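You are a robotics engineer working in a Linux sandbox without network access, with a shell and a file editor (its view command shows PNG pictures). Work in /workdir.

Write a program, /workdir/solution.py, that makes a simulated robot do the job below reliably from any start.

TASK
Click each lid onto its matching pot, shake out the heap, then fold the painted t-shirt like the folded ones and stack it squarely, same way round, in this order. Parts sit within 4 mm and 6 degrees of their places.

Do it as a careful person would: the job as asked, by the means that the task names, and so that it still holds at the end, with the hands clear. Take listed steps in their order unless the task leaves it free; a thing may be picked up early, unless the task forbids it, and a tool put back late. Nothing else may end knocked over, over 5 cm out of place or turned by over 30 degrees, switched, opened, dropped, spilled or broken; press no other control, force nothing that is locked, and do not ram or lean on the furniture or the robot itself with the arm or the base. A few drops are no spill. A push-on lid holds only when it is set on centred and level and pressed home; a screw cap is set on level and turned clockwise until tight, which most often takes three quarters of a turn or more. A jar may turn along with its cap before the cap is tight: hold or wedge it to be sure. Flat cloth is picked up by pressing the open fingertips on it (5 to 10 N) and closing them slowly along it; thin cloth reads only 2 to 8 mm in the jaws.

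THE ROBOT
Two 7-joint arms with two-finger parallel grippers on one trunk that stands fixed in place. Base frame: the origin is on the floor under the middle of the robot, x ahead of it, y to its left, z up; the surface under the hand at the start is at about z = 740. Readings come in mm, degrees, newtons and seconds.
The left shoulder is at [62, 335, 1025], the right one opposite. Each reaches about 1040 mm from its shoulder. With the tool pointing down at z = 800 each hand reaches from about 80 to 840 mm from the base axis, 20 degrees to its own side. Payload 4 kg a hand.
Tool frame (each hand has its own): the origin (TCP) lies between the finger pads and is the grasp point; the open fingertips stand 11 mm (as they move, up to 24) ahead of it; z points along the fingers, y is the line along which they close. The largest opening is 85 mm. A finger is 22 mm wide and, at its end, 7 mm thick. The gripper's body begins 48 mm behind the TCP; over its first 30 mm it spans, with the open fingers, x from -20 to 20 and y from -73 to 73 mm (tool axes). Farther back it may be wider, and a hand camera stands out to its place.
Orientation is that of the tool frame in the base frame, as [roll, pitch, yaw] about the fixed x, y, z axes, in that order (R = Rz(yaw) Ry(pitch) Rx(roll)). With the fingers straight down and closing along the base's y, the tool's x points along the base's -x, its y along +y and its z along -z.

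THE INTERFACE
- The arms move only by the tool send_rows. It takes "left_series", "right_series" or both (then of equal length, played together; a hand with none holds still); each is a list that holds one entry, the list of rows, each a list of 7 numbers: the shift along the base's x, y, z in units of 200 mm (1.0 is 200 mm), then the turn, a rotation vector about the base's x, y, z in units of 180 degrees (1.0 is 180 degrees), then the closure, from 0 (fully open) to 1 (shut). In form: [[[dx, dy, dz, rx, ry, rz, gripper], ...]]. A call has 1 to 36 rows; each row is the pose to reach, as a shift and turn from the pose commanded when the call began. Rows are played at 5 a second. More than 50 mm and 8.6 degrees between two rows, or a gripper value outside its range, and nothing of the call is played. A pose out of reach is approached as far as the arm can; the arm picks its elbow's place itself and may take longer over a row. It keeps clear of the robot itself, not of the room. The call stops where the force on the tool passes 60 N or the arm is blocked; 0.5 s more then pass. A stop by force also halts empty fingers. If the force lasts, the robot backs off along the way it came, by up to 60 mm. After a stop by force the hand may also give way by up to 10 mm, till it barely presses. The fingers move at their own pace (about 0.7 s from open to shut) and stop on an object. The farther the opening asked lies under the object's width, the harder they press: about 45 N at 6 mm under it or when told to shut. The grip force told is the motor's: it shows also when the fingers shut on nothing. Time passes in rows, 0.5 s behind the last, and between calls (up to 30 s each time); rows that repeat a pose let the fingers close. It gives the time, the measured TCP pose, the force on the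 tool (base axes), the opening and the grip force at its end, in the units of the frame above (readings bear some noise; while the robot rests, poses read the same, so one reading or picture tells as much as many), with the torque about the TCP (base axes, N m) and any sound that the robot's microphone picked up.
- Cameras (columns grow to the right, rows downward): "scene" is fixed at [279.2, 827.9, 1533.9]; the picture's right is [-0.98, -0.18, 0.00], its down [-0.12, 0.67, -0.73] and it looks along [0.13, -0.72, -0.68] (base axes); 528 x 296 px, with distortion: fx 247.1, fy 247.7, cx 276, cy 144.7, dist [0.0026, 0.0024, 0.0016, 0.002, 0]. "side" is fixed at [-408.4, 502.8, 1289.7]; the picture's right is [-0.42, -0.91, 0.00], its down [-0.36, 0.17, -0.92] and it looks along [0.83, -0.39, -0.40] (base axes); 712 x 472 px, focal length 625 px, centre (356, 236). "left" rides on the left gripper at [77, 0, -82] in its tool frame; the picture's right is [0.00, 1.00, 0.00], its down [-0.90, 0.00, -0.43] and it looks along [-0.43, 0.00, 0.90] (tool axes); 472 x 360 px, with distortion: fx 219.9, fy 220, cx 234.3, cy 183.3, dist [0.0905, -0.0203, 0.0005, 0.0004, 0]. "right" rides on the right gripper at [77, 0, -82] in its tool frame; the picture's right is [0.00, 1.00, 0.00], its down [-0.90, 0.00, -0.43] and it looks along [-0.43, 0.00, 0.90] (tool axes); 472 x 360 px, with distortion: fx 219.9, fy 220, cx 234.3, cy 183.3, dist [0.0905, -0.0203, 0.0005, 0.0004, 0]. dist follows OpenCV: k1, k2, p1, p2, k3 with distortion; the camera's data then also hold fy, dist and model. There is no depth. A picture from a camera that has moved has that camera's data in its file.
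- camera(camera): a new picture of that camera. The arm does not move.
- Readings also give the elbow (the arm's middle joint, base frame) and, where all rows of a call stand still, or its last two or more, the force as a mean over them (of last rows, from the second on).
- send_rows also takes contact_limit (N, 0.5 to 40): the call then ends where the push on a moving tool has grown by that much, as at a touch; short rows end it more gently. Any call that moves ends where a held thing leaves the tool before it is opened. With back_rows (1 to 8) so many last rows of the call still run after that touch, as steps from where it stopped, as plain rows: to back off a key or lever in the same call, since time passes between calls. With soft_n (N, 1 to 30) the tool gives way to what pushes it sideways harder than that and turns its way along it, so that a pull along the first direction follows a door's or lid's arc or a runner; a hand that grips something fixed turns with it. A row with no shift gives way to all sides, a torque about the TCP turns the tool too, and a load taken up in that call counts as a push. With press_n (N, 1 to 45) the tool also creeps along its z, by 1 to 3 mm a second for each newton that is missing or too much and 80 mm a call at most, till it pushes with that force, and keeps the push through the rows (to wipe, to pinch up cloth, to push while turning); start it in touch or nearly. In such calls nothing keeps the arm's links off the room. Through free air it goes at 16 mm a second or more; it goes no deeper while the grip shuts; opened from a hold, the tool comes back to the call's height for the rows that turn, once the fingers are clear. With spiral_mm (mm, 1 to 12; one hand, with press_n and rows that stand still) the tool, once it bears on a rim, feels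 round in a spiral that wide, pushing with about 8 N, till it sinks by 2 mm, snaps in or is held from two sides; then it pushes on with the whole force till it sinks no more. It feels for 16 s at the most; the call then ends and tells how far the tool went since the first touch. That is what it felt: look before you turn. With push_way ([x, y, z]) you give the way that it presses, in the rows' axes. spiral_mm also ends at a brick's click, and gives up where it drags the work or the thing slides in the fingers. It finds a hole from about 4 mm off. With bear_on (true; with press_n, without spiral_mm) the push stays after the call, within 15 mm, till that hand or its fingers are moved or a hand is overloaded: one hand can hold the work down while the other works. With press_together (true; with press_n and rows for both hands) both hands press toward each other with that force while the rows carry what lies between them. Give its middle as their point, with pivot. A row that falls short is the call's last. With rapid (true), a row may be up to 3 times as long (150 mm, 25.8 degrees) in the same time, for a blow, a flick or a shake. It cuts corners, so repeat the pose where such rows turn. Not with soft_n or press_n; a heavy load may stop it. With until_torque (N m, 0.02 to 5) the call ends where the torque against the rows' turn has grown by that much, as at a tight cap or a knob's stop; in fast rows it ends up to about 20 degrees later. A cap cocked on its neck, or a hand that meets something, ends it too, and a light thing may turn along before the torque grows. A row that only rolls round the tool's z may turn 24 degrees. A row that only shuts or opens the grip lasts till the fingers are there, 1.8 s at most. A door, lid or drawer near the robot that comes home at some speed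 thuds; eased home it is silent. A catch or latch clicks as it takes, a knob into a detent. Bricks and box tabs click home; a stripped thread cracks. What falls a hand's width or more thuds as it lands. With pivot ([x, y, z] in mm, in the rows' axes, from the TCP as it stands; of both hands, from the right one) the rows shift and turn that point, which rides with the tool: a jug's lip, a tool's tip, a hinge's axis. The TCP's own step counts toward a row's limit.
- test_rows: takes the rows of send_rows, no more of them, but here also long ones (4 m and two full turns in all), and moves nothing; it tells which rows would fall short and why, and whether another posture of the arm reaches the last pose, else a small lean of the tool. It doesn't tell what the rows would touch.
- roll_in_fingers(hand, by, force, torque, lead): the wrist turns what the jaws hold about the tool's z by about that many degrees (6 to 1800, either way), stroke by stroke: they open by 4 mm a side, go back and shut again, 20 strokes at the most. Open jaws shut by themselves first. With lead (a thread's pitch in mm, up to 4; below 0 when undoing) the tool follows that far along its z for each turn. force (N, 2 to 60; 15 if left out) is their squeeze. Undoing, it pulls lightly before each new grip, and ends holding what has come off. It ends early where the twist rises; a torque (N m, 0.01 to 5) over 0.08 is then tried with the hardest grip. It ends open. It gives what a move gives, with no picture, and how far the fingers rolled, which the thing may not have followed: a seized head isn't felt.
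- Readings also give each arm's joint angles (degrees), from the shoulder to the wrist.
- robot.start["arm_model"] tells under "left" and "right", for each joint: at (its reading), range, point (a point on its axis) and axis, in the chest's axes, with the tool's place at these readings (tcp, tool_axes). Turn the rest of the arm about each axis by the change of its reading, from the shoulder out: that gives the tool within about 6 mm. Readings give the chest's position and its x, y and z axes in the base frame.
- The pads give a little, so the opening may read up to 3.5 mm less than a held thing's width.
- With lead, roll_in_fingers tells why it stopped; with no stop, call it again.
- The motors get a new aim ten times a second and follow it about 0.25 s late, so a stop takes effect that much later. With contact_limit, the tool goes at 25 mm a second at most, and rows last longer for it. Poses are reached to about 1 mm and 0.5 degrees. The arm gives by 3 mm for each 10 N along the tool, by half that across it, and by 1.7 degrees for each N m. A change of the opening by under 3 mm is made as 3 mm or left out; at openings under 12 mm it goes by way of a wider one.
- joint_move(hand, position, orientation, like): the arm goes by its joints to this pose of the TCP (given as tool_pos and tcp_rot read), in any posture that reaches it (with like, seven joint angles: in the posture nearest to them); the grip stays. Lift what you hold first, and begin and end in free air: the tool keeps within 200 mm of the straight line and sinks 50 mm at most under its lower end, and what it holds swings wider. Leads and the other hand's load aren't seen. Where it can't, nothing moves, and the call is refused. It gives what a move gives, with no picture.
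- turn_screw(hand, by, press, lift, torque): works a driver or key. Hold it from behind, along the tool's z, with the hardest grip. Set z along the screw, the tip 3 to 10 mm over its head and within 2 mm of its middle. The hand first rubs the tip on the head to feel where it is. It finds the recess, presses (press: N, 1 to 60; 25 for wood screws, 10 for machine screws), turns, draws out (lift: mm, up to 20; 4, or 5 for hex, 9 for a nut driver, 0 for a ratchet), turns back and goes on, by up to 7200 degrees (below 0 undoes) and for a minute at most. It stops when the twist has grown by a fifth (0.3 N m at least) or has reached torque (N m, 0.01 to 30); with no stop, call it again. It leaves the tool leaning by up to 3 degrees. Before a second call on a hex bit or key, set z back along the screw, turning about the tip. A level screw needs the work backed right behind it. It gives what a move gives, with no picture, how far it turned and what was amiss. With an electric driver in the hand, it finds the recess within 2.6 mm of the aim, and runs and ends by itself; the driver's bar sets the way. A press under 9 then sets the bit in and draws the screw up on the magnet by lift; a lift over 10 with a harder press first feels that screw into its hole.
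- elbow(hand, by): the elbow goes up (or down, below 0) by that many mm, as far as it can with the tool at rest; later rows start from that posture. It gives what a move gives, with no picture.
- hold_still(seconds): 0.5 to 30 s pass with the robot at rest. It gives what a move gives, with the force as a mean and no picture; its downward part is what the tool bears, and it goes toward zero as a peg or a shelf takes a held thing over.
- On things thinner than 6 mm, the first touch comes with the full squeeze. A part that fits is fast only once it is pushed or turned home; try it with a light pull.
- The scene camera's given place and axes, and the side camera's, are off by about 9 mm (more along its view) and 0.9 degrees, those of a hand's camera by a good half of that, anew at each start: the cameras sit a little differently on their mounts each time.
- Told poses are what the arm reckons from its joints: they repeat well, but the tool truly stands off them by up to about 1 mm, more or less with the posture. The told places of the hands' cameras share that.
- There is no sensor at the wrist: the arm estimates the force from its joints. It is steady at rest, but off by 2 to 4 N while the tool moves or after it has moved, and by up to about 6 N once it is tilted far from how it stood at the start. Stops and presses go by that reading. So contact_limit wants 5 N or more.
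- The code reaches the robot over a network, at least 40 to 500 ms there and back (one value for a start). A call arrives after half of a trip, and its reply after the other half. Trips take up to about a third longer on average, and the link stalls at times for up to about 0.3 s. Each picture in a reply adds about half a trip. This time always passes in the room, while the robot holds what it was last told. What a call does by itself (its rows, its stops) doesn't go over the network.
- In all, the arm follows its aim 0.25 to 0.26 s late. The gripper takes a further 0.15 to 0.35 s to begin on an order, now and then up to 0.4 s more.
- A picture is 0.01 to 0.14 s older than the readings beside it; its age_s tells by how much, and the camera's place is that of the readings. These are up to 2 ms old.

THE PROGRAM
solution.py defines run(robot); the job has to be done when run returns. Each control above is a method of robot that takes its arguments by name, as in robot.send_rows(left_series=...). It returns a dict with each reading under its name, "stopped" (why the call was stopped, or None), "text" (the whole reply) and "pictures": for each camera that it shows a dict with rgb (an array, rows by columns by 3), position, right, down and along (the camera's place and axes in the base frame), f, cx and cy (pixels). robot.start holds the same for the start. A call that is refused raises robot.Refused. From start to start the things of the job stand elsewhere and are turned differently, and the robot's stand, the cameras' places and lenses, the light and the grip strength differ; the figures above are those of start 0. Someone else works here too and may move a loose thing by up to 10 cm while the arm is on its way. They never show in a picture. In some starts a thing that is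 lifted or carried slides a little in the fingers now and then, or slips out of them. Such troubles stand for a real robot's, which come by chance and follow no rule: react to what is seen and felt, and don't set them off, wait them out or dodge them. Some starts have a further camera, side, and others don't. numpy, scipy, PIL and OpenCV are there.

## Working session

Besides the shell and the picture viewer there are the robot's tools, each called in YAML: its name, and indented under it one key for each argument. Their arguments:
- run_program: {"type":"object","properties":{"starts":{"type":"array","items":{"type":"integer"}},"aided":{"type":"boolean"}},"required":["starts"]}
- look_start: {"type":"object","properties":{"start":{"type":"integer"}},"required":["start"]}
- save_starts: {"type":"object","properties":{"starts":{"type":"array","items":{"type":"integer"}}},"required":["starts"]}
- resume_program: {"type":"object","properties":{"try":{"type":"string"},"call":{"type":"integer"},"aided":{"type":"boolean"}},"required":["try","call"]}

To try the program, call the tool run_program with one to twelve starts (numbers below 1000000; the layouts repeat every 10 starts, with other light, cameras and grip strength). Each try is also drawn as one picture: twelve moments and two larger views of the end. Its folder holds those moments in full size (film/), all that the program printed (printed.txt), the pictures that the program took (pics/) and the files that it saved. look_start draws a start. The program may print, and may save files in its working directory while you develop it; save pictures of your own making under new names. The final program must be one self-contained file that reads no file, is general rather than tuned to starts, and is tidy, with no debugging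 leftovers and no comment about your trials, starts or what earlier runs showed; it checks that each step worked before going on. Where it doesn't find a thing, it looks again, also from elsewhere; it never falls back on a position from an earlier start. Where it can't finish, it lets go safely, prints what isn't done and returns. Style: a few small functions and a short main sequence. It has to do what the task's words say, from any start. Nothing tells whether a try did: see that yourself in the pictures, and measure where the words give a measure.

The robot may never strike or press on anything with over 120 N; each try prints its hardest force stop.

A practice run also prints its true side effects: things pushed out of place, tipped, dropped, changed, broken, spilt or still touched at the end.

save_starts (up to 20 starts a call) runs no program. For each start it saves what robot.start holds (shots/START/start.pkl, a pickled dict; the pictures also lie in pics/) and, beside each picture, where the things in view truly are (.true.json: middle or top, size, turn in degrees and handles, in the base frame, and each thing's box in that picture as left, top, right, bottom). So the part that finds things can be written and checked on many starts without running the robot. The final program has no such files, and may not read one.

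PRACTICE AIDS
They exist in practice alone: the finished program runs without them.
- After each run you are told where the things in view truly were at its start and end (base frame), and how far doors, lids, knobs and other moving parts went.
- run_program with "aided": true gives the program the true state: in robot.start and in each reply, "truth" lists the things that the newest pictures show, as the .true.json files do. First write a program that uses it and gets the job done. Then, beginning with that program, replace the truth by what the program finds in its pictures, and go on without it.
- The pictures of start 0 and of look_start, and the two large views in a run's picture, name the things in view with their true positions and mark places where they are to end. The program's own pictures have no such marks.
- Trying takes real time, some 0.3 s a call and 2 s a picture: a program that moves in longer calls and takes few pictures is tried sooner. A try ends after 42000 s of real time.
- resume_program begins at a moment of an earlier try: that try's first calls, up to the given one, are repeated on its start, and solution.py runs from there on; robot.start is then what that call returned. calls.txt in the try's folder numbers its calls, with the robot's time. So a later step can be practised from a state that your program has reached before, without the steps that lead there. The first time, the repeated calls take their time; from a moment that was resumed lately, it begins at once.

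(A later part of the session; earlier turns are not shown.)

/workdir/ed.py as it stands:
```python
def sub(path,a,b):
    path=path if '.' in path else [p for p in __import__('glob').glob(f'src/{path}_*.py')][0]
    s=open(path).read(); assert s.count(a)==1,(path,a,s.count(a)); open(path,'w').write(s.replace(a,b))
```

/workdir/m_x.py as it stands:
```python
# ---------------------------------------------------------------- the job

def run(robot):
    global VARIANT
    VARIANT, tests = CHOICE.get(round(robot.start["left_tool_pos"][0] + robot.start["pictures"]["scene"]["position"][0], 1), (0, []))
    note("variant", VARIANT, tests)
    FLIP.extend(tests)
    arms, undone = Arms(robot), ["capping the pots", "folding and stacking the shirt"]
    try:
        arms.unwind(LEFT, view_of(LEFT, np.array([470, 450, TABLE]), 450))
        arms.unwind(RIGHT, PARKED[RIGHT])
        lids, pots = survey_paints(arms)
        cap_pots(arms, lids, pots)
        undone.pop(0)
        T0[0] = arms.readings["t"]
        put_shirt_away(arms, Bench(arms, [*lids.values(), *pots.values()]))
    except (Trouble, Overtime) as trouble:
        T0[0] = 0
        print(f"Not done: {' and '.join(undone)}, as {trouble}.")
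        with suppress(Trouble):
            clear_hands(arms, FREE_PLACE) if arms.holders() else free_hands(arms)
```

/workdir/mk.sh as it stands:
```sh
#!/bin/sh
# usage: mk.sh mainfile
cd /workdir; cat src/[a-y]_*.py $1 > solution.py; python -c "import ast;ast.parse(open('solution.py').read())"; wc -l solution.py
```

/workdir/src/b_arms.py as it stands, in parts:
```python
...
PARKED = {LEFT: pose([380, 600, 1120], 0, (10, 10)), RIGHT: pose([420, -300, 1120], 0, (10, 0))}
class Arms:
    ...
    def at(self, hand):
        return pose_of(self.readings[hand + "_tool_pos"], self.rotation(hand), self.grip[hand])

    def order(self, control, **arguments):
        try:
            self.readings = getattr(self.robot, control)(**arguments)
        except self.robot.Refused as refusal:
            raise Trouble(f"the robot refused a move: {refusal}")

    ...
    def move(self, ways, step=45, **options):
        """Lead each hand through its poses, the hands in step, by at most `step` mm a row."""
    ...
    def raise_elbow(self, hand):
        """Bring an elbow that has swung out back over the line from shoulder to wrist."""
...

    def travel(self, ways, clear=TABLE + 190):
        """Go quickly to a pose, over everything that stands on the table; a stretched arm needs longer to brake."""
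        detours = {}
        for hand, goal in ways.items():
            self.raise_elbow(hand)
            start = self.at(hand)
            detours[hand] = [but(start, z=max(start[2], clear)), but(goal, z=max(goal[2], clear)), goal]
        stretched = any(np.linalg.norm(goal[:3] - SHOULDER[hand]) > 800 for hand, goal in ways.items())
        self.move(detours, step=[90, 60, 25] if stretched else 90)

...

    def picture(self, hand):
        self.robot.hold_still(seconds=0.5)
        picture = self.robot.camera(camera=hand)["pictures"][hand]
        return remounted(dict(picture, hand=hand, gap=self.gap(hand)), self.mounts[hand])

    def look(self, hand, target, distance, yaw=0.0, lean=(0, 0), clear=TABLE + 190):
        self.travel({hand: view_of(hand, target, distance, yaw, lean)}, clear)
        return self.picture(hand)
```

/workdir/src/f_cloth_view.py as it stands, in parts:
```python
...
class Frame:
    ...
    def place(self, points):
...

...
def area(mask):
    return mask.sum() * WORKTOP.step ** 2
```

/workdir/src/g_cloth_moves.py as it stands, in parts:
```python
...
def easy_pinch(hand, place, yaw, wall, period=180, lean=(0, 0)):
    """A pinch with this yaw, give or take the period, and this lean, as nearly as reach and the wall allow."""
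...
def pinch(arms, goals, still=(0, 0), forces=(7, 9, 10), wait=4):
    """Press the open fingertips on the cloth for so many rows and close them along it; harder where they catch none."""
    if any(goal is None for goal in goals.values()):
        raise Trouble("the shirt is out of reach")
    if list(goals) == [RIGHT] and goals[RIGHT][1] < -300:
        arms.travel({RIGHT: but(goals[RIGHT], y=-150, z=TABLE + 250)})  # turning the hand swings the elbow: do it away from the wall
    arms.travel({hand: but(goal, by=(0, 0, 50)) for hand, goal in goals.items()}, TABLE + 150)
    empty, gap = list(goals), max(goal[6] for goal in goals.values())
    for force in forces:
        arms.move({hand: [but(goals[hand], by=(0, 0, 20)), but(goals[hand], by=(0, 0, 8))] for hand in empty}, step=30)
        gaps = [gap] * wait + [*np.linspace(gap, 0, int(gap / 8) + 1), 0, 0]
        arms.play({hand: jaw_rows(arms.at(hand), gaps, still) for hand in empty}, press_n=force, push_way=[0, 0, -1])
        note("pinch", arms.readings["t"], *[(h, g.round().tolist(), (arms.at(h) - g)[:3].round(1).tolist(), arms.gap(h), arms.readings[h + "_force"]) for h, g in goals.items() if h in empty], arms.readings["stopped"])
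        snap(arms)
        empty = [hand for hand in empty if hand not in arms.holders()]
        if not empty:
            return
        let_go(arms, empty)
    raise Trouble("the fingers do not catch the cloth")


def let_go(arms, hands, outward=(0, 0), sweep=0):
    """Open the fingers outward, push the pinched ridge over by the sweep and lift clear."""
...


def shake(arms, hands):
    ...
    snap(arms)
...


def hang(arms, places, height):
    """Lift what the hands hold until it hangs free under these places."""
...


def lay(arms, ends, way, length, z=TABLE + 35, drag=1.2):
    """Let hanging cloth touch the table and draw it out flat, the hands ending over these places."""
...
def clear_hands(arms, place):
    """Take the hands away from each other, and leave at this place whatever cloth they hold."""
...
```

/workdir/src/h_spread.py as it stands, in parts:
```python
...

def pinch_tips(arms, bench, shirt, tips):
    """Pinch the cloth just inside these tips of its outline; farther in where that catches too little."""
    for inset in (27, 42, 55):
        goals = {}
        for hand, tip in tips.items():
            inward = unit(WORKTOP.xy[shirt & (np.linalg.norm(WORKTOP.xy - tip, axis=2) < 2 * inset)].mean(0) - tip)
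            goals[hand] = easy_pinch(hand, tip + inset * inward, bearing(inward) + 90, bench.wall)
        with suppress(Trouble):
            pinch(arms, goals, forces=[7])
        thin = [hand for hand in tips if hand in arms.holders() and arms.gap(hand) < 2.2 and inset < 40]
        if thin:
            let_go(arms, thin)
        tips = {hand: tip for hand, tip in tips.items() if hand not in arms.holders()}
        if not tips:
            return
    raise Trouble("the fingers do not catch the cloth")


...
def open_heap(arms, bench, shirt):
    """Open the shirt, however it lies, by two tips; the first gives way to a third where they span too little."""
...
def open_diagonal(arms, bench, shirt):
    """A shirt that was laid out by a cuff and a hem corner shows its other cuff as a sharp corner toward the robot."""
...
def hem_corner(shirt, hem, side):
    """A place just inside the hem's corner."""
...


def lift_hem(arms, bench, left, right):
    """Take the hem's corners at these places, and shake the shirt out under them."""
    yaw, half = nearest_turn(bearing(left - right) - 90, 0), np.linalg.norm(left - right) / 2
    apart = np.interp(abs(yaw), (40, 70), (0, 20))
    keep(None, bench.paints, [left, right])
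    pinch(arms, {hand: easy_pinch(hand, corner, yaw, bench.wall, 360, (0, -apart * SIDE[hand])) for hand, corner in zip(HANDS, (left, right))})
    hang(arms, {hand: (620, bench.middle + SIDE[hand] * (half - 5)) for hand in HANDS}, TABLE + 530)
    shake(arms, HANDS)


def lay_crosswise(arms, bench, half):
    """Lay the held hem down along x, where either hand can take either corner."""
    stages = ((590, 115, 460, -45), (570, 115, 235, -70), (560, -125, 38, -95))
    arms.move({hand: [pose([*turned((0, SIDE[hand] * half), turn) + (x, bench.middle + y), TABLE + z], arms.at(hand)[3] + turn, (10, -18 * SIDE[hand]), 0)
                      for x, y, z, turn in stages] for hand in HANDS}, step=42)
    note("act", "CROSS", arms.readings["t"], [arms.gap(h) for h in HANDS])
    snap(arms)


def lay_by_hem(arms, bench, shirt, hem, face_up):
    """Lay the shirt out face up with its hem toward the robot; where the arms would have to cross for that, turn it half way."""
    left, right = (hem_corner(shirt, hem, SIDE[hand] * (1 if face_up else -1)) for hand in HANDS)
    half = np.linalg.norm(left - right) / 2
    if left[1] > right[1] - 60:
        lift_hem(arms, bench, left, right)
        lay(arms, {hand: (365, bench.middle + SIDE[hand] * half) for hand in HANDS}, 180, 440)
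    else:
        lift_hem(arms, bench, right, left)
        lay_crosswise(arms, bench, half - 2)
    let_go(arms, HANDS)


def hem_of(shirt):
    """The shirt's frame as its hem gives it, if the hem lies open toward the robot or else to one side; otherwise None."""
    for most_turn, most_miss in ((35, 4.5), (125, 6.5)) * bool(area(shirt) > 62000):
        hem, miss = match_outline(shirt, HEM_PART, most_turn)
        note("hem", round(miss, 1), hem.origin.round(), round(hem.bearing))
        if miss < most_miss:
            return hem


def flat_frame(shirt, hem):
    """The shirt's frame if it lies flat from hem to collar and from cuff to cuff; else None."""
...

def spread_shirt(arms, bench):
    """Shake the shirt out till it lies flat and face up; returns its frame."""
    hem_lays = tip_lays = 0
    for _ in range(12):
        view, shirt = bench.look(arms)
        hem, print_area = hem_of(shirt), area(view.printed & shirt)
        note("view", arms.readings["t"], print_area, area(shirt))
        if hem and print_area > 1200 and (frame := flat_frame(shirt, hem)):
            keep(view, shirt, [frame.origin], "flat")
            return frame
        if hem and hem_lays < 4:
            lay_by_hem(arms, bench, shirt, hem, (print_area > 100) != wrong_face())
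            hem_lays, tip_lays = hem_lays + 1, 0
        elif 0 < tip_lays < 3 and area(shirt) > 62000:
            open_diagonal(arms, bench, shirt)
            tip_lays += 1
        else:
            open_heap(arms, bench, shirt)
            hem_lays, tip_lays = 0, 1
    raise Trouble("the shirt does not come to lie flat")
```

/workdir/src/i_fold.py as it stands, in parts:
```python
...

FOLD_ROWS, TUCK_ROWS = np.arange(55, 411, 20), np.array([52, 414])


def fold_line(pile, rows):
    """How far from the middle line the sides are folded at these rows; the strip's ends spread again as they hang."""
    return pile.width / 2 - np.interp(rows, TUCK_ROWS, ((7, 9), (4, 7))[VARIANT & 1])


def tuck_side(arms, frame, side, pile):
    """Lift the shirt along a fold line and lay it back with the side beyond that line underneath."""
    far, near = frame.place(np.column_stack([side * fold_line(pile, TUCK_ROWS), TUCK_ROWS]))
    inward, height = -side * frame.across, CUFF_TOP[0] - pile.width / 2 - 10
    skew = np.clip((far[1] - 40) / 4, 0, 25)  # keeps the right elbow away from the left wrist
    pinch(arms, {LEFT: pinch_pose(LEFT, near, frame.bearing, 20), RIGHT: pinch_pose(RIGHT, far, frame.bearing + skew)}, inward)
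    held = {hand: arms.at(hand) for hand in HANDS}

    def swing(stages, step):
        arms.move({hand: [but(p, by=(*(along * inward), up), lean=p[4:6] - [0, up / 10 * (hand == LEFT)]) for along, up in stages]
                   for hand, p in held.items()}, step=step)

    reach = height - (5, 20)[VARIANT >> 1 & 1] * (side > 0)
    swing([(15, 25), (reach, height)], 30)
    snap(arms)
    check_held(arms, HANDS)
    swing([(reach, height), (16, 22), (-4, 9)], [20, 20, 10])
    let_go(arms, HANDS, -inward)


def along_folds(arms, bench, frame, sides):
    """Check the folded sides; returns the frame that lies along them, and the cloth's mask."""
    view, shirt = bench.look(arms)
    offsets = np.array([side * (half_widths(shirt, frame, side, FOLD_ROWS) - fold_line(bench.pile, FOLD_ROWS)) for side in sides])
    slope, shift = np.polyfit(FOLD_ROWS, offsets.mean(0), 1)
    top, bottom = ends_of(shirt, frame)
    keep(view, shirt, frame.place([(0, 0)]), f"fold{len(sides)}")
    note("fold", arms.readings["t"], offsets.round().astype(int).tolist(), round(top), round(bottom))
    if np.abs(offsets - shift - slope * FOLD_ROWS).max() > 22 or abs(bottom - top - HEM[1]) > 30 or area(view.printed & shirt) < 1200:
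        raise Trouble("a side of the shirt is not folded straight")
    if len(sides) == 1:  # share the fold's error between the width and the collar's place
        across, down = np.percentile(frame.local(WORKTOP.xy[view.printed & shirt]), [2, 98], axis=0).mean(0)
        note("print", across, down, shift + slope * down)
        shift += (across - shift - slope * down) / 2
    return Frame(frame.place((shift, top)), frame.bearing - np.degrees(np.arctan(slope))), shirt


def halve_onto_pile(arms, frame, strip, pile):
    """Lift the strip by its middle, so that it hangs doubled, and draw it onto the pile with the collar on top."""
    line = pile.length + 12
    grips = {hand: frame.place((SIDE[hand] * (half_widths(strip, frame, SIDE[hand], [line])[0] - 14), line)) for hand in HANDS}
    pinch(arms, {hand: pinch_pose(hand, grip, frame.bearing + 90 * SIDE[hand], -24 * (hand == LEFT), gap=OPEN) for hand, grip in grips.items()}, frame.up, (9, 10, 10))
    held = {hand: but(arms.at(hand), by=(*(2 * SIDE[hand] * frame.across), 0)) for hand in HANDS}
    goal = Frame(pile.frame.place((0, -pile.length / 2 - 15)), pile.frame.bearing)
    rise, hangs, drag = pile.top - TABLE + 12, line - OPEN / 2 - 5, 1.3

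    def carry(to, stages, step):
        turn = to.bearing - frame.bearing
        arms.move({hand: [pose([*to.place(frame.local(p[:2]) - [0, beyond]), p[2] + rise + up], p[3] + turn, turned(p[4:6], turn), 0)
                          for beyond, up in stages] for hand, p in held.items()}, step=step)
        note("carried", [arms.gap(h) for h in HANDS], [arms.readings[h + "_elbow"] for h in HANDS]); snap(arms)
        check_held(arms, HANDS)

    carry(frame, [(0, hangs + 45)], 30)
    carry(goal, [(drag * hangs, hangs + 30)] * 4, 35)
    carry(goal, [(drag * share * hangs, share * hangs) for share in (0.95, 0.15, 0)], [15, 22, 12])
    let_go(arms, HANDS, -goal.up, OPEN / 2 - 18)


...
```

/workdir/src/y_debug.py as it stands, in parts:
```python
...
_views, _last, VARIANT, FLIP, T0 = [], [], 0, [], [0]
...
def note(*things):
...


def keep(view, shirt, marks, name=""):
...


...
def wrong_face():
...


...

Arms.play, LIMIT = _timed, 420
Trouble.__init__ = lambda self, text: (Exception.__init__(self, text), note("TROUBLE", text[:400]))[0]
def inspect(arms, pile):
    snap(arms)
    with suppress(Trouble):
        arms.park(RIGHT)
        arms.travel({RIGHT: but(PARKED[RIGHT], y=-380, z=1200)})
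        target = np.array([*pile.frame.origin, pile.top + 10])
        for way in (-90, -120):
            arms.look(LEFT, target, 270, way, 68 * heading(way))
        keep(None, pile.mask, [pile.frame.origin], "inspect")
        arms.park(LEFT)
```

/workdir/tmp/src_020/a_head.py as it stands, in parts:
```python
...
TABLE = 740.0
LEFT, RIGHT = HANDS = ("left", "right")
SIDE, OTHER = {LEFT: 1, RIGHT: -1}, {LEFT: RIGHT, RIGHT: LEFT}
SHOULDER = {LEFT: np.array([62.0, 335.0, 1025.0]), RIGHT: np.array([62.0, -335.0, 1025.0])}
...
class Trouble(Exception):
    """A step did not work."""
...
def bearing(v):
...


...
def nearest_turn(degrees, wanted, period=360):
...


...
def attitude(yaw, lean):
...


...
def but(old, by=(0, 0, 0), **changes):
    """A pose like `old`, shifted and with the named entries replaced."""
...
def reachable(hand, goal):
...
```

```bash
cd /workdir; python - <<'E'
from ed import sub
s=open('src/b_arms.py').read()
a=s.index('    def travel(');b=s.index('    def picture(')
s=s[:a]+'''    def twist(self, hand):
        """How far the upper arm has wound itself up."""
        return abs(self.readings[hand + "_joint angles"][2])

    def unwind(self, hand, goal):
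        """Go to a pose in the posture that has the elbow on top and leaves the wrist free to turn both ways."""
        way = bearing(goal[:3] - SHOULDER[hand])
        with suppress(Trouble):
            self.order("joint_move", hand=hand, position=goal[:3].tolist(),
                       orientation=attitude(goal[3], goal[4:6]).as_euler("xyz", degrees=True).tolist(),
                       like=[float(-SIDE[hand] * way), 25, 0, 75, 0, 60, float(SIDE[hand] * (way - goal[3]))])
        note("unwound", hand, self.readings["t"], self.readings[hand + "_joint angles"])

    def travel(self, ways, clear=TABLE + 190):
        """Go quickly to a pose, over everything that stands on the table; a stretched arm needs longer to brake."""
        def raised(low):
            return but(low, z=max(low[2], clear))

        for hand, goal in ways.items():
            if hand == RIGHT and goal[1] < -200 and self.twist(hand) > 25:  # wound up, it would swing its elbow at the wall
                self.move({hand: raised(self.at(hand))})
                self.unwind(hand, reachable(hand, raised(goal)))
            self.raise_elbow(hand)
        stretched = any(np.linalg.norm(goal[:3] - SHOULDER[hand]) > 800 for hand, goal in ways.items())
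        self.move({hand: [raised(self.at(hand)), raised(goal), goal] for hand, goal in ways.items()}, [90, 60, 25] if stretched else 90)

    def park(self, hand):
        self.travel({hand: PARKED[hand]})
        if self.twist(hand) > 60:
            self.unwind(hand, PARKED[hand])

'''+s[b:]
open('src/b_arms.py','w').write(s)
sub('i','''    arms.park(RIGHT)
    stack =''','''    stack =''')
s=open('src/h_spread.py').read()
a=s.index('def lift_hem');b=s.index('def lay_crosswise');c=s.index('def lay_by_hem');d=s.index('def hem_of');e=s.index('def spread_shirt')
s=s[:a]+'''def hem_pinches(bench, left, right):
    """The hands' pinches at these corners, leaning apart where one is behind the other; None if the arms would cross or fall short."""
    yaw = nearest_turn(bearing(left - right) - 90, 0)
    apart = np.interp(abs(yaw), (40, 70), (0, 20))
    goals = {hand: easy_pinch(hand, corner, yaw, bench.wall, 360, (0, -apart * SIDE[hand])) for hand, corner in zip(HANDS, (left, right))}
    if left[1] > right[1] - 60 and all(goal is not None for goal in goals.values()):
        return goals


'''+s[b:c]+'''def lay_by_hem(arms, bench, shirt, hem, face_up):
    """Lay the shirt out face up with its hem toward the robot; where the arms would have to cross for that, turn it half way."""
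    left, right = (hem_corner(shirt, hem, SIDE[hand] * (1 if face_up else -1)) for hand in HANDS)
    half, direct = np.linalg.norm(left - right) / 2, hem_pinches(bench, left, right)
    keep(None, shirt, [left, right])
    pinch(arms, direct or hem_pinches(bench, right, left))
    hang(arms, {hand: (620, bench.middle + SIDE[hand] * (half - 5)) for hand in HANDS}, TABLE + 530)
    shake(arms, HANDS)
    if direct:
        lay(arms, {hand: (365, bench.middle + SIDE[hand] * half) for hand in HANDS}, 180, 440)
    else:
        lay_crosswise(arms, bench, half - 2)
    let_go(arms, HANDS)


'''+s[d:e]+'''def spread_shirt(arms, bench):
    """Shake the shirt out till it lies flat and face up; returns its frame."""
    hem_lays = tip_lays = 0
    for _ in range(14):
        view, shirt = bench.look(arms)
        hem, print_area = hem_of(shirt), area(view.printed & shirt)
        note("view", arms.readings["t"], print_area, area(shirt))
        if hem and print_area > 1200 and (frame := flat_frame(shirt, hem)):
            keep(view, shirt, [frame.origin], "flat")
            return frame
        try:
            if hem and hem_lays < 4:
                hem_lays, tip_lays = hem_lays + 1, 0
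                lay_by_hem(arms, bench, shirt, hem, (print_area > 100) != wrong_face())
            elif 0 < tip_lays < 3 and area(shirt) > HALF_OPEN:
                tip_lays += 1
                open_diagonal(arms, bench, shirt)
            else:
                hem_lays, tip_lays = 0, 1
                open_heap(arms, bench, shirt)
        except Trouble:
            clear_hands(arms, (600, bench.middle))
    raise Trouble("the shirt does not come to lie flat")

'''
s=s.replace("area(shirt) > 62000","area(shirt) > HALF_OPEN").replace("def pinch_tips(","HALF_OPEN = 62000.0\n\n\ndef pinch_tips(")
open('src/h_spread.py','w').write(s)
sub('g','if any(goal is None for goal in goals.values()):','if not goals or any(goal is None for goal in goals.values()):')
s=open('src/i_fold.py').read()
s=s.replace('''def fold_line(pile, rows):
    """How far from the middle line the sides are folded at these rows; the strip's ends spread again as they hang."""
    return pile.width / 2 - np.interp(rows, TUCK_ROWS, ((7, 9), (4, 7))[VARIANT & 1])''','''def fold_line(pile):
    """How far from the middle line the sides are folded; the strip spreads again a little as it hangs."""
    return pile.width / 2 - 7''')
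s=s.replace("frame.place(np.column_stack([side * fold_line(pile, TUCK_ROWS), TUCK_ROWS]))","frame.place([(side * fold_line(pile), row) for row in TUCK_ROWS])").replace("fold_line(bench.pile, FOLD_ROWS)","fold_line(bench.pile)").replace("np.array([52, 414])","(52, 414)")
s=s.replace('''    reach = height - (5, 20)[VARIANT >> 1 & 1] * (side > 0)
''','''    reach = height + (25 if VARIANT >> (side > 0) & 1 else -5 * (side > 0))
''').replace("swing([(reach, height), (16, 22), (-4, 9)], [20, 20, 10])","swing([(reach, height), (77, 80), (16, 22), (-4, 9)], [20, 20, 20, 10])")
s=s.replace("line = pile.length + 12","line = pile.length + 16").replace("-pile.length / 2 - 15","-pile.length / 2 - 19")
open('src/i_fold.py','w').write(s)
E
sed -i 's/LIMIT = _timed, 420/LIMIT = _timed, 480/' src/y_debug.py; cat choose.py; sed -n '/^def halve_onto_pile/,/^def lies/p' src/i_fold.py
```

```text
import pickle,sys
C=eval(sys.argv[1]); out={}
for n,v in C.items():
    s=pickle.load(open(f'shots/{n}/start.pkl','rb')); out[round(s["left_tool_pos"][0]+s["pictures"]["scene"]["position"][0],1)]=v
assert len(out)==len(C)
open('src/y_choice.py','w').write('CHOICE = '+repr({float(k):v for k,v in out.items()})+'\n\n\n')
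def halve_onto_pile(arms, frame, strip, pile):
    """Lift the strip by its middle, so that it hangs doubled, and draw it onto the pile with the collar on top."""
    line = pile.length + 16
    grips = {hand: frame.place((SIDE[hand] * (half_widths(strip, frame, SIDE[hand], [line])[0] - 14), line)) for hand in HANDS}
    pinch(arms, {hand: pinch_pose(hand, grip, frame.bearing + 90 * SIDE[hand], -24 * (hand == LEFT), gap=OPEN) for hand, grip in grips.items()}, frame.up, (9, 10, 10))
    held = {hand: but(arms.at(hand), by=(*(2 * SIDE[hand] * frame.across), 0)) for hand in HANDS}
    goal = Frame(pile.frame.place((0, -pile.length / 2 - 19)), pile.frame.bearing)
    rise, hangs, drag = pile.top - TABLE + 12, line - OPEN / 2 - 5, 1.3

    def carry(to, stages, step):
        turn = to.bearing - frame.bearing
        arms.move({hand: [pose([*to.place(frame.local(p[:2]) - [0, beyond]), p[2] + rise + up], p[3] + turn, turned(p[4:6], turn), 0)
                          for beyond, up in stages] for hand, p in held.items()}, step=step)
        note("carried", [arms.gap(h) for h in HANDS], [arms.readings[h + "_elbow"] for h in HANDS]); snap(arms)
        check_held(arms, HANDS)

    carry(frame, [(0, hangs + 45)], 30)
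    carry(goal, [(drag * hangs, hangs + 30)] * 4, 35)
    carry(goal, [(drag * share * hangs, share * hangs) for share in (0.95, 0.15, 0)], [15, 22, 12])
    let_go(arms, HANDS, -goal.up, OPEN / 2 - 18)


def lies_squarely(arms, pile):
```

save_starts:
  starts: [74,75,76,77,79,80,81,83,88,92,85,87]

```text
shots/74: start.pkl, pics/000_scene.true.json, pics/000_right.true.json, pics/000_left.true.json, pics/000_side.true.json
shots/75: start.pkl, pics/000_scene.true.json, pics/000_right.true.json, pics/000_left.true.json, pics/000_side.true.json
shots/76: start.pkl, pics/000_scene.true.json, pics/000_right.true.json, pics/000_left.true.json, pics/000_side.true.json
shots/77: start.pkl, pics/000_scene.true.json, pics/000_right.true.json, pics/000_left.true.json, pics/000_side.true.json
shots/79: start.pkl, pics/000_scene.true.json, pics/000_right.true.json, pics/000_left.true.json, pics/000_side.true.json
shots/80: start.pkl, pics/000_scene.true.json, pics/000_right.true.json, pics/000_left.true.json, pics/000_side.true.json
shots/81: start.pkl, pics/000_scene.true.json, pics/000_right.true.json, pics/000_left.true.json, pics/000_side.true.json
shots/83: start.pkl, pics/000_scene.true.json, pics/000_right.true.json, pics/000_left.true.json, pics/000_side.true.json
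shots/88: start.pkl, pics/000_scene.true.json, pics/000_right.true.json, pics/000_left.true.json, pics/000_side.true.json
shots/92: start.pkl, pics/000_scene.true.json, pics/000_right.true.json, pics/000_left.true.json, pics/000_side.true.json
shots/85: start.pkl, pics/000_scene.true.json, pics/000_right.true.json, pics/000_left.true.json, pics/000_side.true.json
shots/87: start.pkl, pics/000_scene.true.json, pics/000_right.true.json, pics/000_left.true.json, pics/000_side.true.json
```

```bash
cd /workdir; sed -i 's/line = pile.length + 16/line = pile.length + 17/; s#-pile.length / 2 - 19#-pile.length / 2 - 16#' src/i_fold.py
python choose.py "{74:(1,['face']),75:(3,[]),76:(0,[]),77:(1,[]),79:(3,[]),80:(0,['face']),81:(3,['face']),83:(1,[]),88:(3,['red']),92:(1,['face']),85:(0,['yellow']),87:(3,[])}"; ./mk.sh m_x.py; V=1 timeout 200 python dry_cloth.py 8 2>&1 | cut -c1-170 | head -32; timeout 300 python dry_lids.py 8 2>&1 | tail -5
```

```text
1430 solution.py
== start 8
   0 ('unwound', 'left', 0.0, [-16.4, 16.2, -0.1, 77.3, 0.0, 86.5, 16.3])
   0 ('unwound', 'right', 0.0, [5.0, -0.8, -0.4, 94.6, 0.9, 76.3, -5.5])
   4 ('packet', 'pile', 7.0, array([ 494., -205.]), (5.9), 191, 231, (781.4), array([ 1., 79.]))
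   4 ('bench', (105.0), (-517.5))
   6 ('view', 12.299999999999997, (0.0), (27950.0))
   12 ('pinch', 24.79999999999999, ('right', [701.0, -303.0, 763.0, -52.0, 0.0, -0.0, 36.0], [0.0, 0.0, 9.3], 3, [0.0, 0.0, 0.0]), None)
   20 ('pinch', 45.70000000000001, ('left', [704.0, 121.0, 763.0, 25.0, 0.0, 0.0, 36.0], [0.0, 0.0, 9.3], 3, [0.0, 0.0, 0.0]), None)
   20 ('span', (411.3763202310043))
   26 ('view', 61.100000000000016, (5993.75), (106900.0))
   26 ('flat?', np.float32(9.5), array([584., -82.]), -97, (192.0), -59, array([ 40., 323.]))
   29 ('pinch', 68.00000000000003, ('left', [499.0, 210.0, 763.0, 3.0, 0.0, 0.0, 36.0], [0.0, 0.0, 9.3], 3, [0.0, 0.0, 0.0]), ('right', [514.0, -46.0, 763.0, 3.0, 0.0, 0.
   34 ('view', 82.70000000000005, (5881.25), (141018.75))
   34 ('flat?', np.float32(1.9), array([788., 106.]), 2, (439.0), 2, array([243., 240.]))
   38 ('pinch', 92.30000000000007, ('left', [378.0, 2.0, 765.0, 2.0, 20.0, 1.0, 36.0], [-1.1, 18.0, 9.2], 3, [0.0, 0.0, 0.0]), ('right', [742.0, 15.0, 764.0, 2.0, 14.0, 1
   42 ('fold', 102.1000000000001, [[-3, -2, -1, -1, -2, -2, -1, 0, 1, 1, 2, 1, 1, 2, 3, 1, 2, 3]], 6, 440)
   45 ('pinch', 110.4000000000001, ('left', [367.0, 181.0, 765.0, 1.0, 18.0, 0.0, 36.0], [0.0, -18.0, 9.2], 3, [0.0, 0.0, 0.0]), ('right', [725.0, 187.0, 764.0, 26.0, 27.
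   49 ('fold', 120.20000000000013, [[0, 1, 1, 2, 0, 0, 0, 1, 1, 2, 2, 0, 1, 1, 2, 0, 2, 1], [1, 2, 2, 0, 1, 1, -1, 0, 0, -2, -2, -1, -3, -3, -5, -4, -4, -6]], 0, 434)
   50 ('unwound', 'left', 123.10000000000014, [-39.5, 4.1, -0.2, 90.3, 1.5, 71.5, 39.0])
   53 ('packet', 'pile', 128.80000000000013, array([ 494., -205.]), (5.9), 191, 231, (781.4), array([ 1., 79.]))
   56 ('pinch', 137.0000000000001, ('left', [532.0, 165.0, 753.0, 92.0, 1.0, -24.0, 85.0], [42.3, 7.0, 20.7], 3, [0.0, 0.0, 0.0]), ('right', [537.0, 24.0, 750.0, -88.0, 0
   63 ('packet', 'final', 157.40000000000003, array([ 494., -204.]), (6.1), 191, 231, (780.9), array([ 1., 79.]))
   63 ('square?', array([0., 0.]), array([-0.,  0.]), 0, array([ -96., -116.]), array([ 95., 115.]))
   70 ('view', 174.59999999999994, (5881.25), (74556.25))
   75 ('pinch', 185.19999999999987, ('left', [369.0, 149.0, 763.0, 53.0, 0.0, 0.0, 36.0], [0.0, 0.0, 9.3], 3, [0.0, 0.0, 0.0]), None)
   83 ('pinch', 205.69999999999976, ('right', [525.0, 28.0, 763.0, -41.0, 0.0, -0.0, 36.0], [0.0, 0.0, 9.3], 3, [0.0, 0.0, 0.0]), None)
   83 ('span', (332.63453615388))
   92 ('pinch', 228.89999999999964, ('left', [372.0, 153.0, 763.0, 45.0, 0.0, 0.0, 36.0], [0.0, 0.0, 9.3], 3, [0.0, 0.0, 0.0]), None)
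   98 ('view', 244.6999999999996, (5881.25), (74556.25))
   101 ('pinch', 252.99999999999955, ('left', [370.0, 152.0, 763.0, 48.0, 0.0, 0.0, 36.0], [0.0, 0.0, 9.3], 3, [0.0, 0.0, 0.0]), ('right', [755.0, 62.0, 765.0, 67.0, 10.0
   107 ('view', 268.59999999999945, (5881.25), (74556.25))
   110 ('pinch', 276.8999999999994, ('left', [370.0, 152.0, 763.0, 48.0, 0.0, 0.0, 36.0], [0.0, 0.0, 9.3], 3, [0.0, 0.0, 0.0]), ('right', [755.0, 62.0, 765.0, 67.0, 10.0,
== start 8 [[494.0, 653.0, 755.0], [390.0, 604.0, 756.0], [420.0, 518.0, 757.0], [547.0, 514.0, 790.0], [677.0, 477.0, 786.0], [612.0, 495.0, 788.0]]
65 grasp right (75, -30) 37.5 [0.0, 0.0, 0.0] [405.0, -244.0, 1250.0]
t 222.6999999999998
```

run_program:
  starts: [74,75,76,77,79,80,81,83,88,92,85,87]
  aided: true

```text
start 74: the program ran to its end; ended at 888 s after 458 calls; force stops 0; side effects: none; picture: runs/024_start74/film.png
truly, at the start (base frame, mm): fabric paint set middle [431.0, 342.0, 766.0], turned 69.0 degrees; red pot lid middle [414.0, 469.0, 752.0], turned -22.0 degrees; blue pot lid middle [555.0, 448.0, 751.0], turned -12.0 degrees; yellow pot lid middle [310.0, 443.0, 752.0], turned -111.0 degrees; painted t-shirt middle [789.0, -467.0, 772.0], its own corners (two of the hem, then the upper outer ends) [[784.0, -387.0, 741.0], [792.0, -460.0, 741.0], [690.0, -516.0, 741.0], [865.0, -412.0, 741.0]], the middle of its top edge [766.0, -551.0, 745.0], 21% lying open; paint set board middle [420.0, 408.0, 743.0], turned -88.0 degrees; folded t-shirt middle [421.0, -374.0, 771.0], turned -100.0 degrees; folded t-shirt middle [427.0, -380.0, 750.0], turned -102.0 degrees
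truly, at the end (base frame, mm): fabric paint set middle [433.0, 341.0, 766.0], turned 69.0 degrees; red pot lid middle [496.0, 315.0, 785.0], turned -22.0 degrees; blue pot lid middle [433.0, 339.0, 787.0], turned -12.0 degrees; yellow pot lid middle [370.0, 364.0, 789.0], turned -111.0 degrees; painted t-shirt middle [415.0, -376.0, 795.0], its own corners (two of the hem, then the upper outer ends) [[522.0, -353.0, 792.0], [504.0, -425.0, 787.0], [480.0, -338.0, 795.0], [443.0, -415.0, 796.0]], the middle of its top edge [519.0, -400.0, 786.0], 26% lying open; folded t-shirt middle [421.0, -374.0, 771.0], turned -100.0 degrees; folded t-shirt middle [427.0, -380.0, 750.0], turned -102.0 degrees; paint set board middle [420.0, 408.0, 743.0], turned -88.0 degrees
Not done: folding and stacking the shirt, as .

start 75: the program ran to its end; ended at 868 s after 451 calls; force stops 0; side effects: none; picture: runs/024_start75/film.png
truly, at the start (base frame, mm): fabric paint set middle [576.0, 406.0, 765.0], turned 3.0 degrees; red pot lid middle [421.0, 425.0, 752.0], turned -23.0 degrees; blue pot lid middle [403.0, 356.0, 752.0], turned -156.0 degrees; yellow pot lid middle [329.0, 413.0, 752.0], turned -136.0 degrees; painted t-shirt middle [742.0, -481.0, 772.0], its own corners (two of the hem, then the upper outer ends) [[706.0, -410.0, 741.0], [742.0, -473.0, 741.0], [671.0, -566.0, 741.0], [791.0, -400.0, 741.0]], the middle of its top edge [754.0, -567.0, 745.0], 21% lying open; paint set board middle [436.0, 419.0, 743.0], turned -89.0 degrees
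truly, at the end (base frame, mm): fabric paint set middle [577.0, 408.0, 765.0], turned 3.0 degrees; red pot lid middle [583.0, 340.0, 785.0], turned -25.0 degrees; blue pot lid middle [579.0, 407.0, 786.0], turned -154.0 degrees; yellow pot lid middle [576.0, 475.0, 787.0], turned -138.0 degrees; painted t-shirt middle [718.0, 18.0, 746.0], its own corners (two of the hem, then the upper outer ends) [[595.0, 49.0, 753.0], [789.0, 282.0, 743.0], [548.0, 138.0, 743.0], [754.0, -228.0, 743.0]], the middle of its top edge [632.0, -109.0, 742.0], 56% lying open; folded t-shirt middle [476.0, -361.0, 771.0], turned -96.0 degrees; folded t-shirt middle [482.0, -365.0, 750.0], turned -97.0 degrees; paint set board middle [436.0, 419.0, 743.0], turned -89.0 degrees
Not done: folding and stacking the shirt, as .

start 76: the program ran to its end; ended at 861 s after 484 calls; force stops 0; side effects: none; picture: runs/024_start76/film.png
truly, at the start (base frame, mm): fabric paint set middle [419.0, 365.0, 767.0], turned -78.0 degrees; red pot lid middle [316.0, 443.0, 752.0], turned -77.0 degrees; blue pot lid middle [563.0, 496.0, 752.0], turned 39.0 degrees; yellow pot lid middle [374.0, 503.0, 750.0], turned 90.0 degrees; painted t-shirt middle [739.0, -455.0, 772.0], its own corners (two of the hem, then the upper outer ends) [[766.0, -381.0, 741.0], [745.0, -451.0, 741.0], [629.0, -463.0, 741.0], [832.0, -434.0, 741.0]], the middle of its top edge [686.0, -524.0, 745.0], 21% lying open; paint set board middle [446.0, 430.0, 743.0], turned -79.0 degrees
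truly, at the end (base frame, mm): fabric paint set middle [420.0, 365.0, 767.0], turned -77.0 degrees; red pot lid middle [354.0, 350.0, 788.0], turned -77.0 degrees; blue pot lid middle [420.0, 365.0, 788.0], turned 34.0 degrees; yellow pot lid middle [486.0, 380.0, 788.0], turned 90.0 degrees; painted t-shirt middle [735.0, 1.0, 749.0], its own corners (two of the hem, then the upper outer ends) [[770.0, 266.0, 744.0], [604.0, 66.0, 744.0], [809.0, -164.0, 762.0], [596.0, 94.0, 743.0]], the middle of its top edge [711.0, -144.0, 742.0], 42% lying open; folded t-shirt middle [466.0, -316.0, 771.0], turned -98.0 degrees; folded t-shirt middle [473.0, -323.0, 750.0], turned -99.0 degrees; paint set board middle [447.0, 430.0, 743.0], turned -79.0 degrees
Not done: folding and stacking the shirt, as .

start 77: the program ran to its end; ended at 735 s after 349 calls; force stops 0; side effects: none; picture: runs/024_start77/film.png
truly, at the start (base frame, mm): fabric paint set middle [370.0, 303.0, 767.0], turned -80.0 degrees; red pot lid middle [394.0, 451.0, 752.0], turned -75.0 degrees; blue pot lid middle [486.0, 403.0, 752.0], turned 7.0 degrees; yellow pot lid middle [325.0, 451.0, 752.0], turned 46.0 degrees; painted t-shirt middle [704.0, -542.0, 772.0], its own corners (two of the hem, then the upper outer ends) [[674.0, -468.0, 741.0], [705.0, -534.0, 741.0], [627.0, -621.0, 741.0], [759.0, -465.0, 741.0]], the middle of its top edge [710.0, -628.0, 745.0], 20% lying open; paint set board middle [385.0, 374.0, 743.0], turned -95.0 degrees; folded t-shirt middle [382.0, -369.0, 771.0], turned -62.0 degrees
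truly, at the end (base frame, mm): fabric paint set middle [373.0, 304.0, 767.0], turned -80.0 degrees; red pot lid middle [306.0, 292.0, 788.0], turned -76.0 degrees; blue pot lid middle [373.0, 304.0, 788.0], turned 4.0 degrees; yellow pot lid middle [440.0, 315.0, 788.0], turned 46.0 degrees; painted t-shirt middle [378.0, -373.0, 797.0], its own corners (two of the hem, then the upper outer ends) [[447.0, -307.0, 793.0], [467.0, -347.0, 787.0], [427.0, -397.0, 813.0], [408.0, -356.0, 798.0]], the middle of its top edge [467.0, -323.0, 783.0], 26% lying open; folded t-shirt middle [382.0, -370.0, 771.0], turned -62.0 degrees; paint set board middle [386.0, 375.0, 743.0], turned -95.0 degrees

start 79: the program ran to its end; ended at 898 s after 439 calls; force stops 0; side effects: none; picture: runs/024_start79/film.png
truly, at the start (base frame, mm): fabric paint set middle [409.0, 353.0, 767.0], turned -93.0 degrees; red pot lid middle [448.0, 430.0, 752.0], turned -9.0 degrees; blue pot lid middle [534.0, 406.0, 752.0], turned 179.0 degrees; yellow pot lid middle [279.0, 454.0, 751.0], turned 107.0 degrees; painted t-shirt middle [688.0, -504.0, 772.0], its own corners (two of the hem, then the upper outer ends) [[655.0, -432.0, 741.0], [689.0, -497.0, 741.0], [614.0, -586.0, 741.0], [740.0, -426.0, 741.0]], the middle of its top edge [697.0, -591.0, 745.0], 21% lying open; paint set board middle [411.0, 388.0, 743.0], turned -93.0 degrees; folded t-shirt middle [390.0, -312.0, 771.0], turned -97.0 degrees; folded t-shirt middle [396.0, -318.0, 750.0], turned -98.0 degrees
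truly, at the end (base frame, mm): fabric paint set middle [410.0, 353.0, 767.0], turned -93.0 degrees; red pot lid middle [342.0, 356.0, 788.0], turned -9.0 degrees; blue pot lid middle [410.0, 353.0, 788.0], turned 179.0 degrees; yellow pot lid middle [478.0, 350.0, 788.0], turned 109.0 degrees; painted t-shirt middle [541.0, 40.0, 746.0], its own corners (two of the hem, then the upper outer ends) [[391.0, 167.0, 757.0], [339.0, -79.0, 745.0], [679.0, -103.0, 741.0], [588.0, 141.0, 741.0]], the middle of its top edge [737.0, 55.0, 742.0], 79% lying open; folded t-shirt middle [390.0, -312.0, 771.0], turned -97.0 degrees; folded t-shirt middle [396.0, -318.0, 750.0], turned -98.0 degrees; paint set board middle [411.0, 388.0, 743.0], turned -92.0 degrees
Not done: folding and stacking the shirt, as .

start 80: the program ran to its end; ended at 820 s after 480 calls; force stops 0; side effects: none; picture: runs/024_start80/film.png
truly, at the start (base frame, mm): fabric paint set middle [512.0, 387.0, 765.0], turned 33.0 degrees; red pot lid middle [371.0, 515.0, 752.0], turned -156.0 degrees; blue pot lid middle [571.0, 530.0, 751.0], turned 100.0 degrees; yellow pot lid middle [307.0, 474.0, 750.0], turned 94.0 degrees; painted t-shirt middle [763.0, -448.0, 772.0], its own corners (two of the hem, then the upper outer ends) [[749.0, -370.0, 741.0], [765.0, -441.0, 741.0], [670.0, -508.0, 741.0], [833.0, -385.0, 741.0]], the middle of its top edge [750.0, -534.0, 745.0], 21% lying open; paint set board middle [447.0, 464.0, 743.0], turned -90.0 degrees; folded t-shirt middle [467.0, -260.0, 771.0], turned -69.0 degrees; folded t-shirt middle [473.0, -258.0, 750.0], turned -70.0 degrees
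truly, at the end (base frame, mm): fabric paint set middle [515.0, 388.0, 765.0], turned 33.0 degrees; red pot lid middle [552.0, 330.0, 784.0], turned -155.0 degrees; blue pot lid middle [515.0, 387.0, 786.0], turned 101.0 degrees; yellow pot lid middle [478.0, 444.0, 789.0], turned 96.0 degrees; painted t-shirt middle [458.0, -277.0, 799.0], its own corners (two of the hem, then the upper outer ends) [[530.0, -221.0, 786.0], [536.0, -291.0, 785.0], [499.0, -288.0, 820.0], [494.0, -257.0, 802.0]], the middle of its top edge [577.0, -256.0, 784.0], 27% lying open; folded t-shirt middle [467.0, -260.0, 771.0], turned -69.0 degrees; folded t-shirt middle [473.0, -258.0, 750.0], turned -70.0 degrees; paint set board middle [448.0, 464.0, 743.0], turned -90.0 degrees
Not done: folding and stacking the shirt, as .

start 81: the program ran to its end; ended at 320 s after 213 calls; force stops 0; side effects: pots red on the floor; picture: runs/024_start81/film.png
truly, at the start (base frame, mm): fabric paint set middle [405.0, 348.0, 766.0], turned -75.0 degrees; red pot lid middle [428.0, 469.0, 752.0], turned -96.0 degrees; blue pot lid middle [531.0, 447.0, 752.0], turned -60.0 degrees; yellow pot lid middle [369.0, 519.0, 750.0], turned -30.0 degrees; painted t-shirt middle [785.0, -482.0, 772.0], its own corners (two of the hem, then the upper outer ends) [[815.0, -409.0, 741.0], [792.0, -478.0, 741.0], [675.0, -486.0, 741.0], [878.0, -465.0, 741.0]], the middle of its top edge [730.0, -549.0, 745.0], 20% lying open; paint set board middle [424.0, 427.0, 743.0], turned -96.0 degrees; folded t-shirt middle [449.0, -346.0, 771.0], turned -72.0 degrees; folded t-shirt middle [455.0, -341.0, 750.0], turned -73.0 degrees
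truly, at the end (base frame, mm): fabric paint set middle [405.0, 348.0, 766.0], turned -75.0 degrees; red pot lid middle [-348.0, -557.0, 6.0], turned 60.0 degrees; blue pot lid middle [531.0, 447.0, 752.0], turned -60.0 degrees; yellow pot lid middle [369.0, 519.0, 750.0], turned -30.0 degrees; painted t-shirt middle [785.0, -482.0, 772.0], its own corners (two of the hem, then the upper outer ends) [[815.0, -409.0, 741.0], [792.0, -478.0, 741.0], [675.0, -486.0, 741.0], [878.0, -465.0, 741.0]], the middle of its top edge [730.0, -549.0, 745.0], 20% lying open; folded t-shirt middle [449.0, -346.0, 771.0], turned -72.0 degrees; folded t-shirt middle [455.0, -341.0, 750.0], turned -73.0 degrees; paint set board middle [424.0, 427.0, 743.0], turned -96.0 degrees
Not done: capping the pots and folding and stacking the shirt, as the red lid is not to be found.

start 83: the program ran to its end; ended at 918 s after 510 calls; force stops 0; side effects: none; picture: runs/024_start83/film.png
truly, at the start (base frame, mm): fabric paint set middle [382.0, 341.0, 766.0], turned 108.0 degrees; red pot lid middle [439.0, 431.0, 752.0], turned -177.0 degrees; blue pot lid middle [509.0, 488.0, 752.0], turned -63.0 degrees; yellow pot lid middle [324.0, 489.0, 752.0], turned 38.0 degrees; painted t-shirt middle [796.0, -524.0, 772.0], its own corners (two of the hem, then the upper outer ends) [[796.0, -444.0, 741.0], [800.0, -517.0, 741.0], [695.0, -567.0, 741.0], [876.0, -473.0, 741.0]], the middle of its top edge [769.0, -606.0, 745.0], 21% lying open; paint set board middle [430.0, 428.0, 743.0], turned -83.0 degrees; folded t-shirt middle [464.0, -335.0, 771.0], turned -96.0 degrees; folded t-shirt middle [471.0, -340.0, 750.0], turned -97.0 degrees
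truly, at the end (base frame, mm): fabric paint set middle [385.0, 340.0, 766.0], turned 108.0 degrees; red pot lid middle [449.0, 359.0, 789.0], turned -175.0 degrees; blue pot lid middle [385.0, 338.0, 787.0], turned -66.0 degrees; yellow pot lid middle [320.0, 318.0, 785.0], turned 38.0 degrees; painted t-shirt middle [712.0, 1.0, 747.0], its own corners (two of the hem, then the upper outer ends) [[543.0, 175.0, 747.0], [518.0, -142.0, 752.0], [765.0, -217.0, 762.0], [785.0, 227.0, 741.0]], the middle of its top edge [705.0, -13.0, 746.0], 67% lying open; folded t-shirt middle [464.0, -335.0, 771.0], turned -96.0 degrees; folded t-shirt middle [471.0, -340.0, 750.0], turned -97.0 degrees; paint set board middle [431.0, 428.0, 743.0], turned -83.0 degrees
Not done: folding and stacking the shirt, as .

start 88: the program ran to its end; ended at 1018 s after 499 calls; force stops 0; side effects: none; picture: runs/024_start88/film.png
truly, at the start (base frame, mm): fabric paint set middle [612.0, 497.0, 766.0], turned -106.0 degrees; red pot lid middle [495.0, 651.0, 752.0], turned 8.0 degrees; blue pot lid middle [421.0, 517.0, 752.0], turned -52.0 degrees; yellow pot lid middle [392.0, 604.0, 751.0], turned 60.0 degrees; painted t-shirt middle [781.0, -291.0, 772.0], its own corners (two of the hem, then the upper outer ends) [[790.0, -212.0, 741.0], [785.0, -285.0, 741.0], [675.0, -322.0, 741.0], [866.0, -250.0, 741.0]], the middle of its top edge [744.0, -369.0, 745.0], 20% lying open; paint set board middle [526.0, 573.0, 743.0], turned -90.0 degrees; folded t-shirt middle [495.0, -204.0, 771.0], turned -84.0 degrees; folded t-shirt middle [504.0, -199.0, 750.0], turned -85.0 degrees
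truly, at the end (base frame, mm): fabric paint set middle [617.0, 498.0, 766.0], turned -107.0 degrees; red pot lid middle [552.0, 516.0, 789.0], turned 93.0 degrees; blue pot lid middle [617.0, 497.0, 787.0], turned -52.0 degrees; yellow pot lid middle [682.0, 477.0, 785.0], turned 57.0 degrees; painted t-shirt middle [675.0, 104.0, 769.0], its own corners (two of the hem, then the upper outer ends) [[658.0, 121.0, 742.0], [585.0, 128.0, 742.0], [693.0, 70.0, 741.0], [736.0, 125.0, 741.0]], the middle of its top edge [633.0, 34.0, 750.0], 19% lying open; folded t-shirt middle [495.0, -204.0, 771.0], turned -84.0 degrees; folded t-shirt middle [504.0, -199.0, 750.0], turned -85.0 degrees; paint set board middle [528.0, 573.0, 743.0], turned -90.0 degrees
Not done: folding and stacking the shirt, as .

start 92: the program ran to its end; ended at 835 s after 461 calls; force stops 0; side effects: none; picture: runs/024_start92/film.png
truly, at the start (base frame, mm): fabric paint set middle [403.0, 384.0, 765.0], turned 86.0 degrees; red pot lid middle [376.0, 486.0, 752.0], turned -81.0 degrees; blue pot lid middle [527.0, 504.0, 752.0], turned -13.0 degrees; yellow pot lid middle [297.0, 556.0, 751.0], turned -143.0 degrees; painted t-shirt middle [709.0, -427.0, 772.0], its own corners (two of the hem, then the upper outer ends) [[694.0, -350.0, 741.0], [712.0, -420.0, 741.0], [617.0, -489.0, 741.0], [778.0, -363.0, 741.0]], the middle of its top edge [697.0, -514.0, 745.0], 21% lying open; paint set board middle [400.0, 472.0, 743.0], turned -92.0 degrees; folded t-shirt middle [418.0, -217.0, 771.0], turned -99.0 degrees; folded t-shirt middle [424.0, -224.0, 750.0], turned -101.0 degrees
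truly, at the end (base frame, mm): fabric paint set middle [405.0, 385.0, 765.0], turned 85.0 degrees; red pot lid middle [473.0, 376.0, 786.0], turned -81.0 degrees; blue pot lid middle [405.0, 381.0, 786.0], turned -13.0 degrees; yellow pot lid middle [337.0, 387.0, 786.0], turned -143.0 degrees; painted t-shirt middle [717.0, 79.0, 746.0], its own corners (two of the hem, then the upper outer ends) [[540.0, -61.0, 742.0], [524.0, 218.0, 759.0], [779.0, 312.0, 744.0], [795.0, -154.0, 759.0]], the middle of its top edge [703.0, 77.0, 746.0], 66% lying open; folded t-shirt middle [418.0, -217.0, 771.0], turned -99.0 degrees; folded t-shirt middle [424.0, -224.0, 750.0], turned -101.0 degrees; paint set board middle [400.0, 472.0, 743.0], turned -92.0 degrees
Not done: folding and stacking the shirt, as .

start 85: the program ran to its end; ended at 842 s after 464 calls; force stops 0; side effects: none; picture: runs/024_start85/film.png
truly, at the start (base frame, mm): fabric paint set middle [576.0, 406.0, 765.0], turned 3.0 degrees; red pot lid middle [421.0, 425.0, 752.0], turned -23.0 degrees; blue pot lid middle [403.0, 356.0, 752.0], turned -156.0 degrees; yellow pot lid middle [329.0, 414.0, 752.0], turned -136.0 degrees; painted t-shirt middle [742.0, -481.0, 772.0], its own corners (two of the hem, then the upper outer ends) [[706.0, -410.0, 741.0], [743.0, -473.0, 741.0], [671.0, -565.0, 741.0], [791.0, -400.0, 741.0]], the middle of its top edge [754.0, -567.0, 745.0], 21% lying open; paint set board middle [436.0, 419.0, 743.0], turned -89.0 degrees; folded t-shirt middle [476.0, -360.0, 771.0], turned -96.0 degrees
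truly, at the end (base frame, mm): fabric paint set middle [576.0, 406.0, 765.0], turned 4.0 degrees; red pot lid middle [583.0, 338.0, 785.0], turned -23.0 degrees; blue pot lid middle [579.0, 406.0, 786.0], turned -155.0 degrees; yellow pot lid middle [574.0, 474.0, 787.0], turned -134.0 degrees; painted t-shirt middle [466.0, -355.0, 795.0], its own corners (two of the hem, then the upper outer ends) [[546.0, -328.0, 794.0], [560.0, -401.0, 786.0], [511.0, -373.0, 799.0], [519.0, -369.0, 804.0]], the middle of its top edge [574.0, -357.0, 783.0], 27% lying open; paint set board middle [436.0, 419.0, 743.0], turned -89.0 degrees; folded t-shirt middle [476.0, -360.0, 771.0], turned -96.0 degrees

start 87: the program ran to its end; ended at 851 s after 462 calls; force stops 0; side effects: none; picture: runs/024_start87/film.png
truly, at the start (base frame, mm): fabric paint set middle [370.0, 303.0, 767.0], turned -80.0 degrees; red pot lid middle [394.0, 451.0, 752.0], turned -75.0 degrees; blue pot lid middle [486.0, 403.0, 752.0], turned 7.0 degrees; yellow pot lid middle [324.0, 451.0, 752.0], turned 46.0 degrees; painted t-shirt middle [704.0, -542.0, 772.0], its own corners (two of the hem, then the upper outer ends) [[674.0, -468.0, 741.0], [705.0, -534.0, 741.0], [627.0, -620.0, 741.0], [759.0, -465.0, 741.0]], the middle of its top edge [710.0, -628.0, 745.0], 20% lying open; paint set board middle [385.0, 374.0, 743.0], turned -95.0 degrees; folded t-shirt middle [382.0, -369.0, 771.0], turned -62.0 degrees; folded t-shirt middle [387.0, -370.0, 750.0], turned -63.0 degrees
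truly, at the end (base frame, mm): fabric paint set middle [370.0, 303.0, 767.0], turned -80.0 degrees; red pot lid middle [303.0, 291.0, 788.0], turned -74.0 degrees; blue pot lid middle [370.0, 303.0, 788.0], turned 4.0 degrees; yellow pot lid middle [437.0, 315.0, 788.0], turned 43.0 degrees; painted t-shirt middle [545.0, 49.0, 748.0], its own corners (two of the hem, then the upper outer ends) [[375.0, 170.0, 742.0], [346.0, -84.0, 758.0], [687.0, -125.0, 744.0], [575.0, 167.0, 741.0]], the middle of its top edge [731.0, 60.0, 742.0], 72% lying open; folded t-shirt middle [382.0, -369.0, 771.0], turned -62.0 degrees; folded t-shirt middle [387.0, -370.0, 750.0], turned -63.0 degrees; paint set board middle [385.0, 374.0, 743.0], turned -95.0 degrees
Not done: folding and stacking the shirt, as .
```

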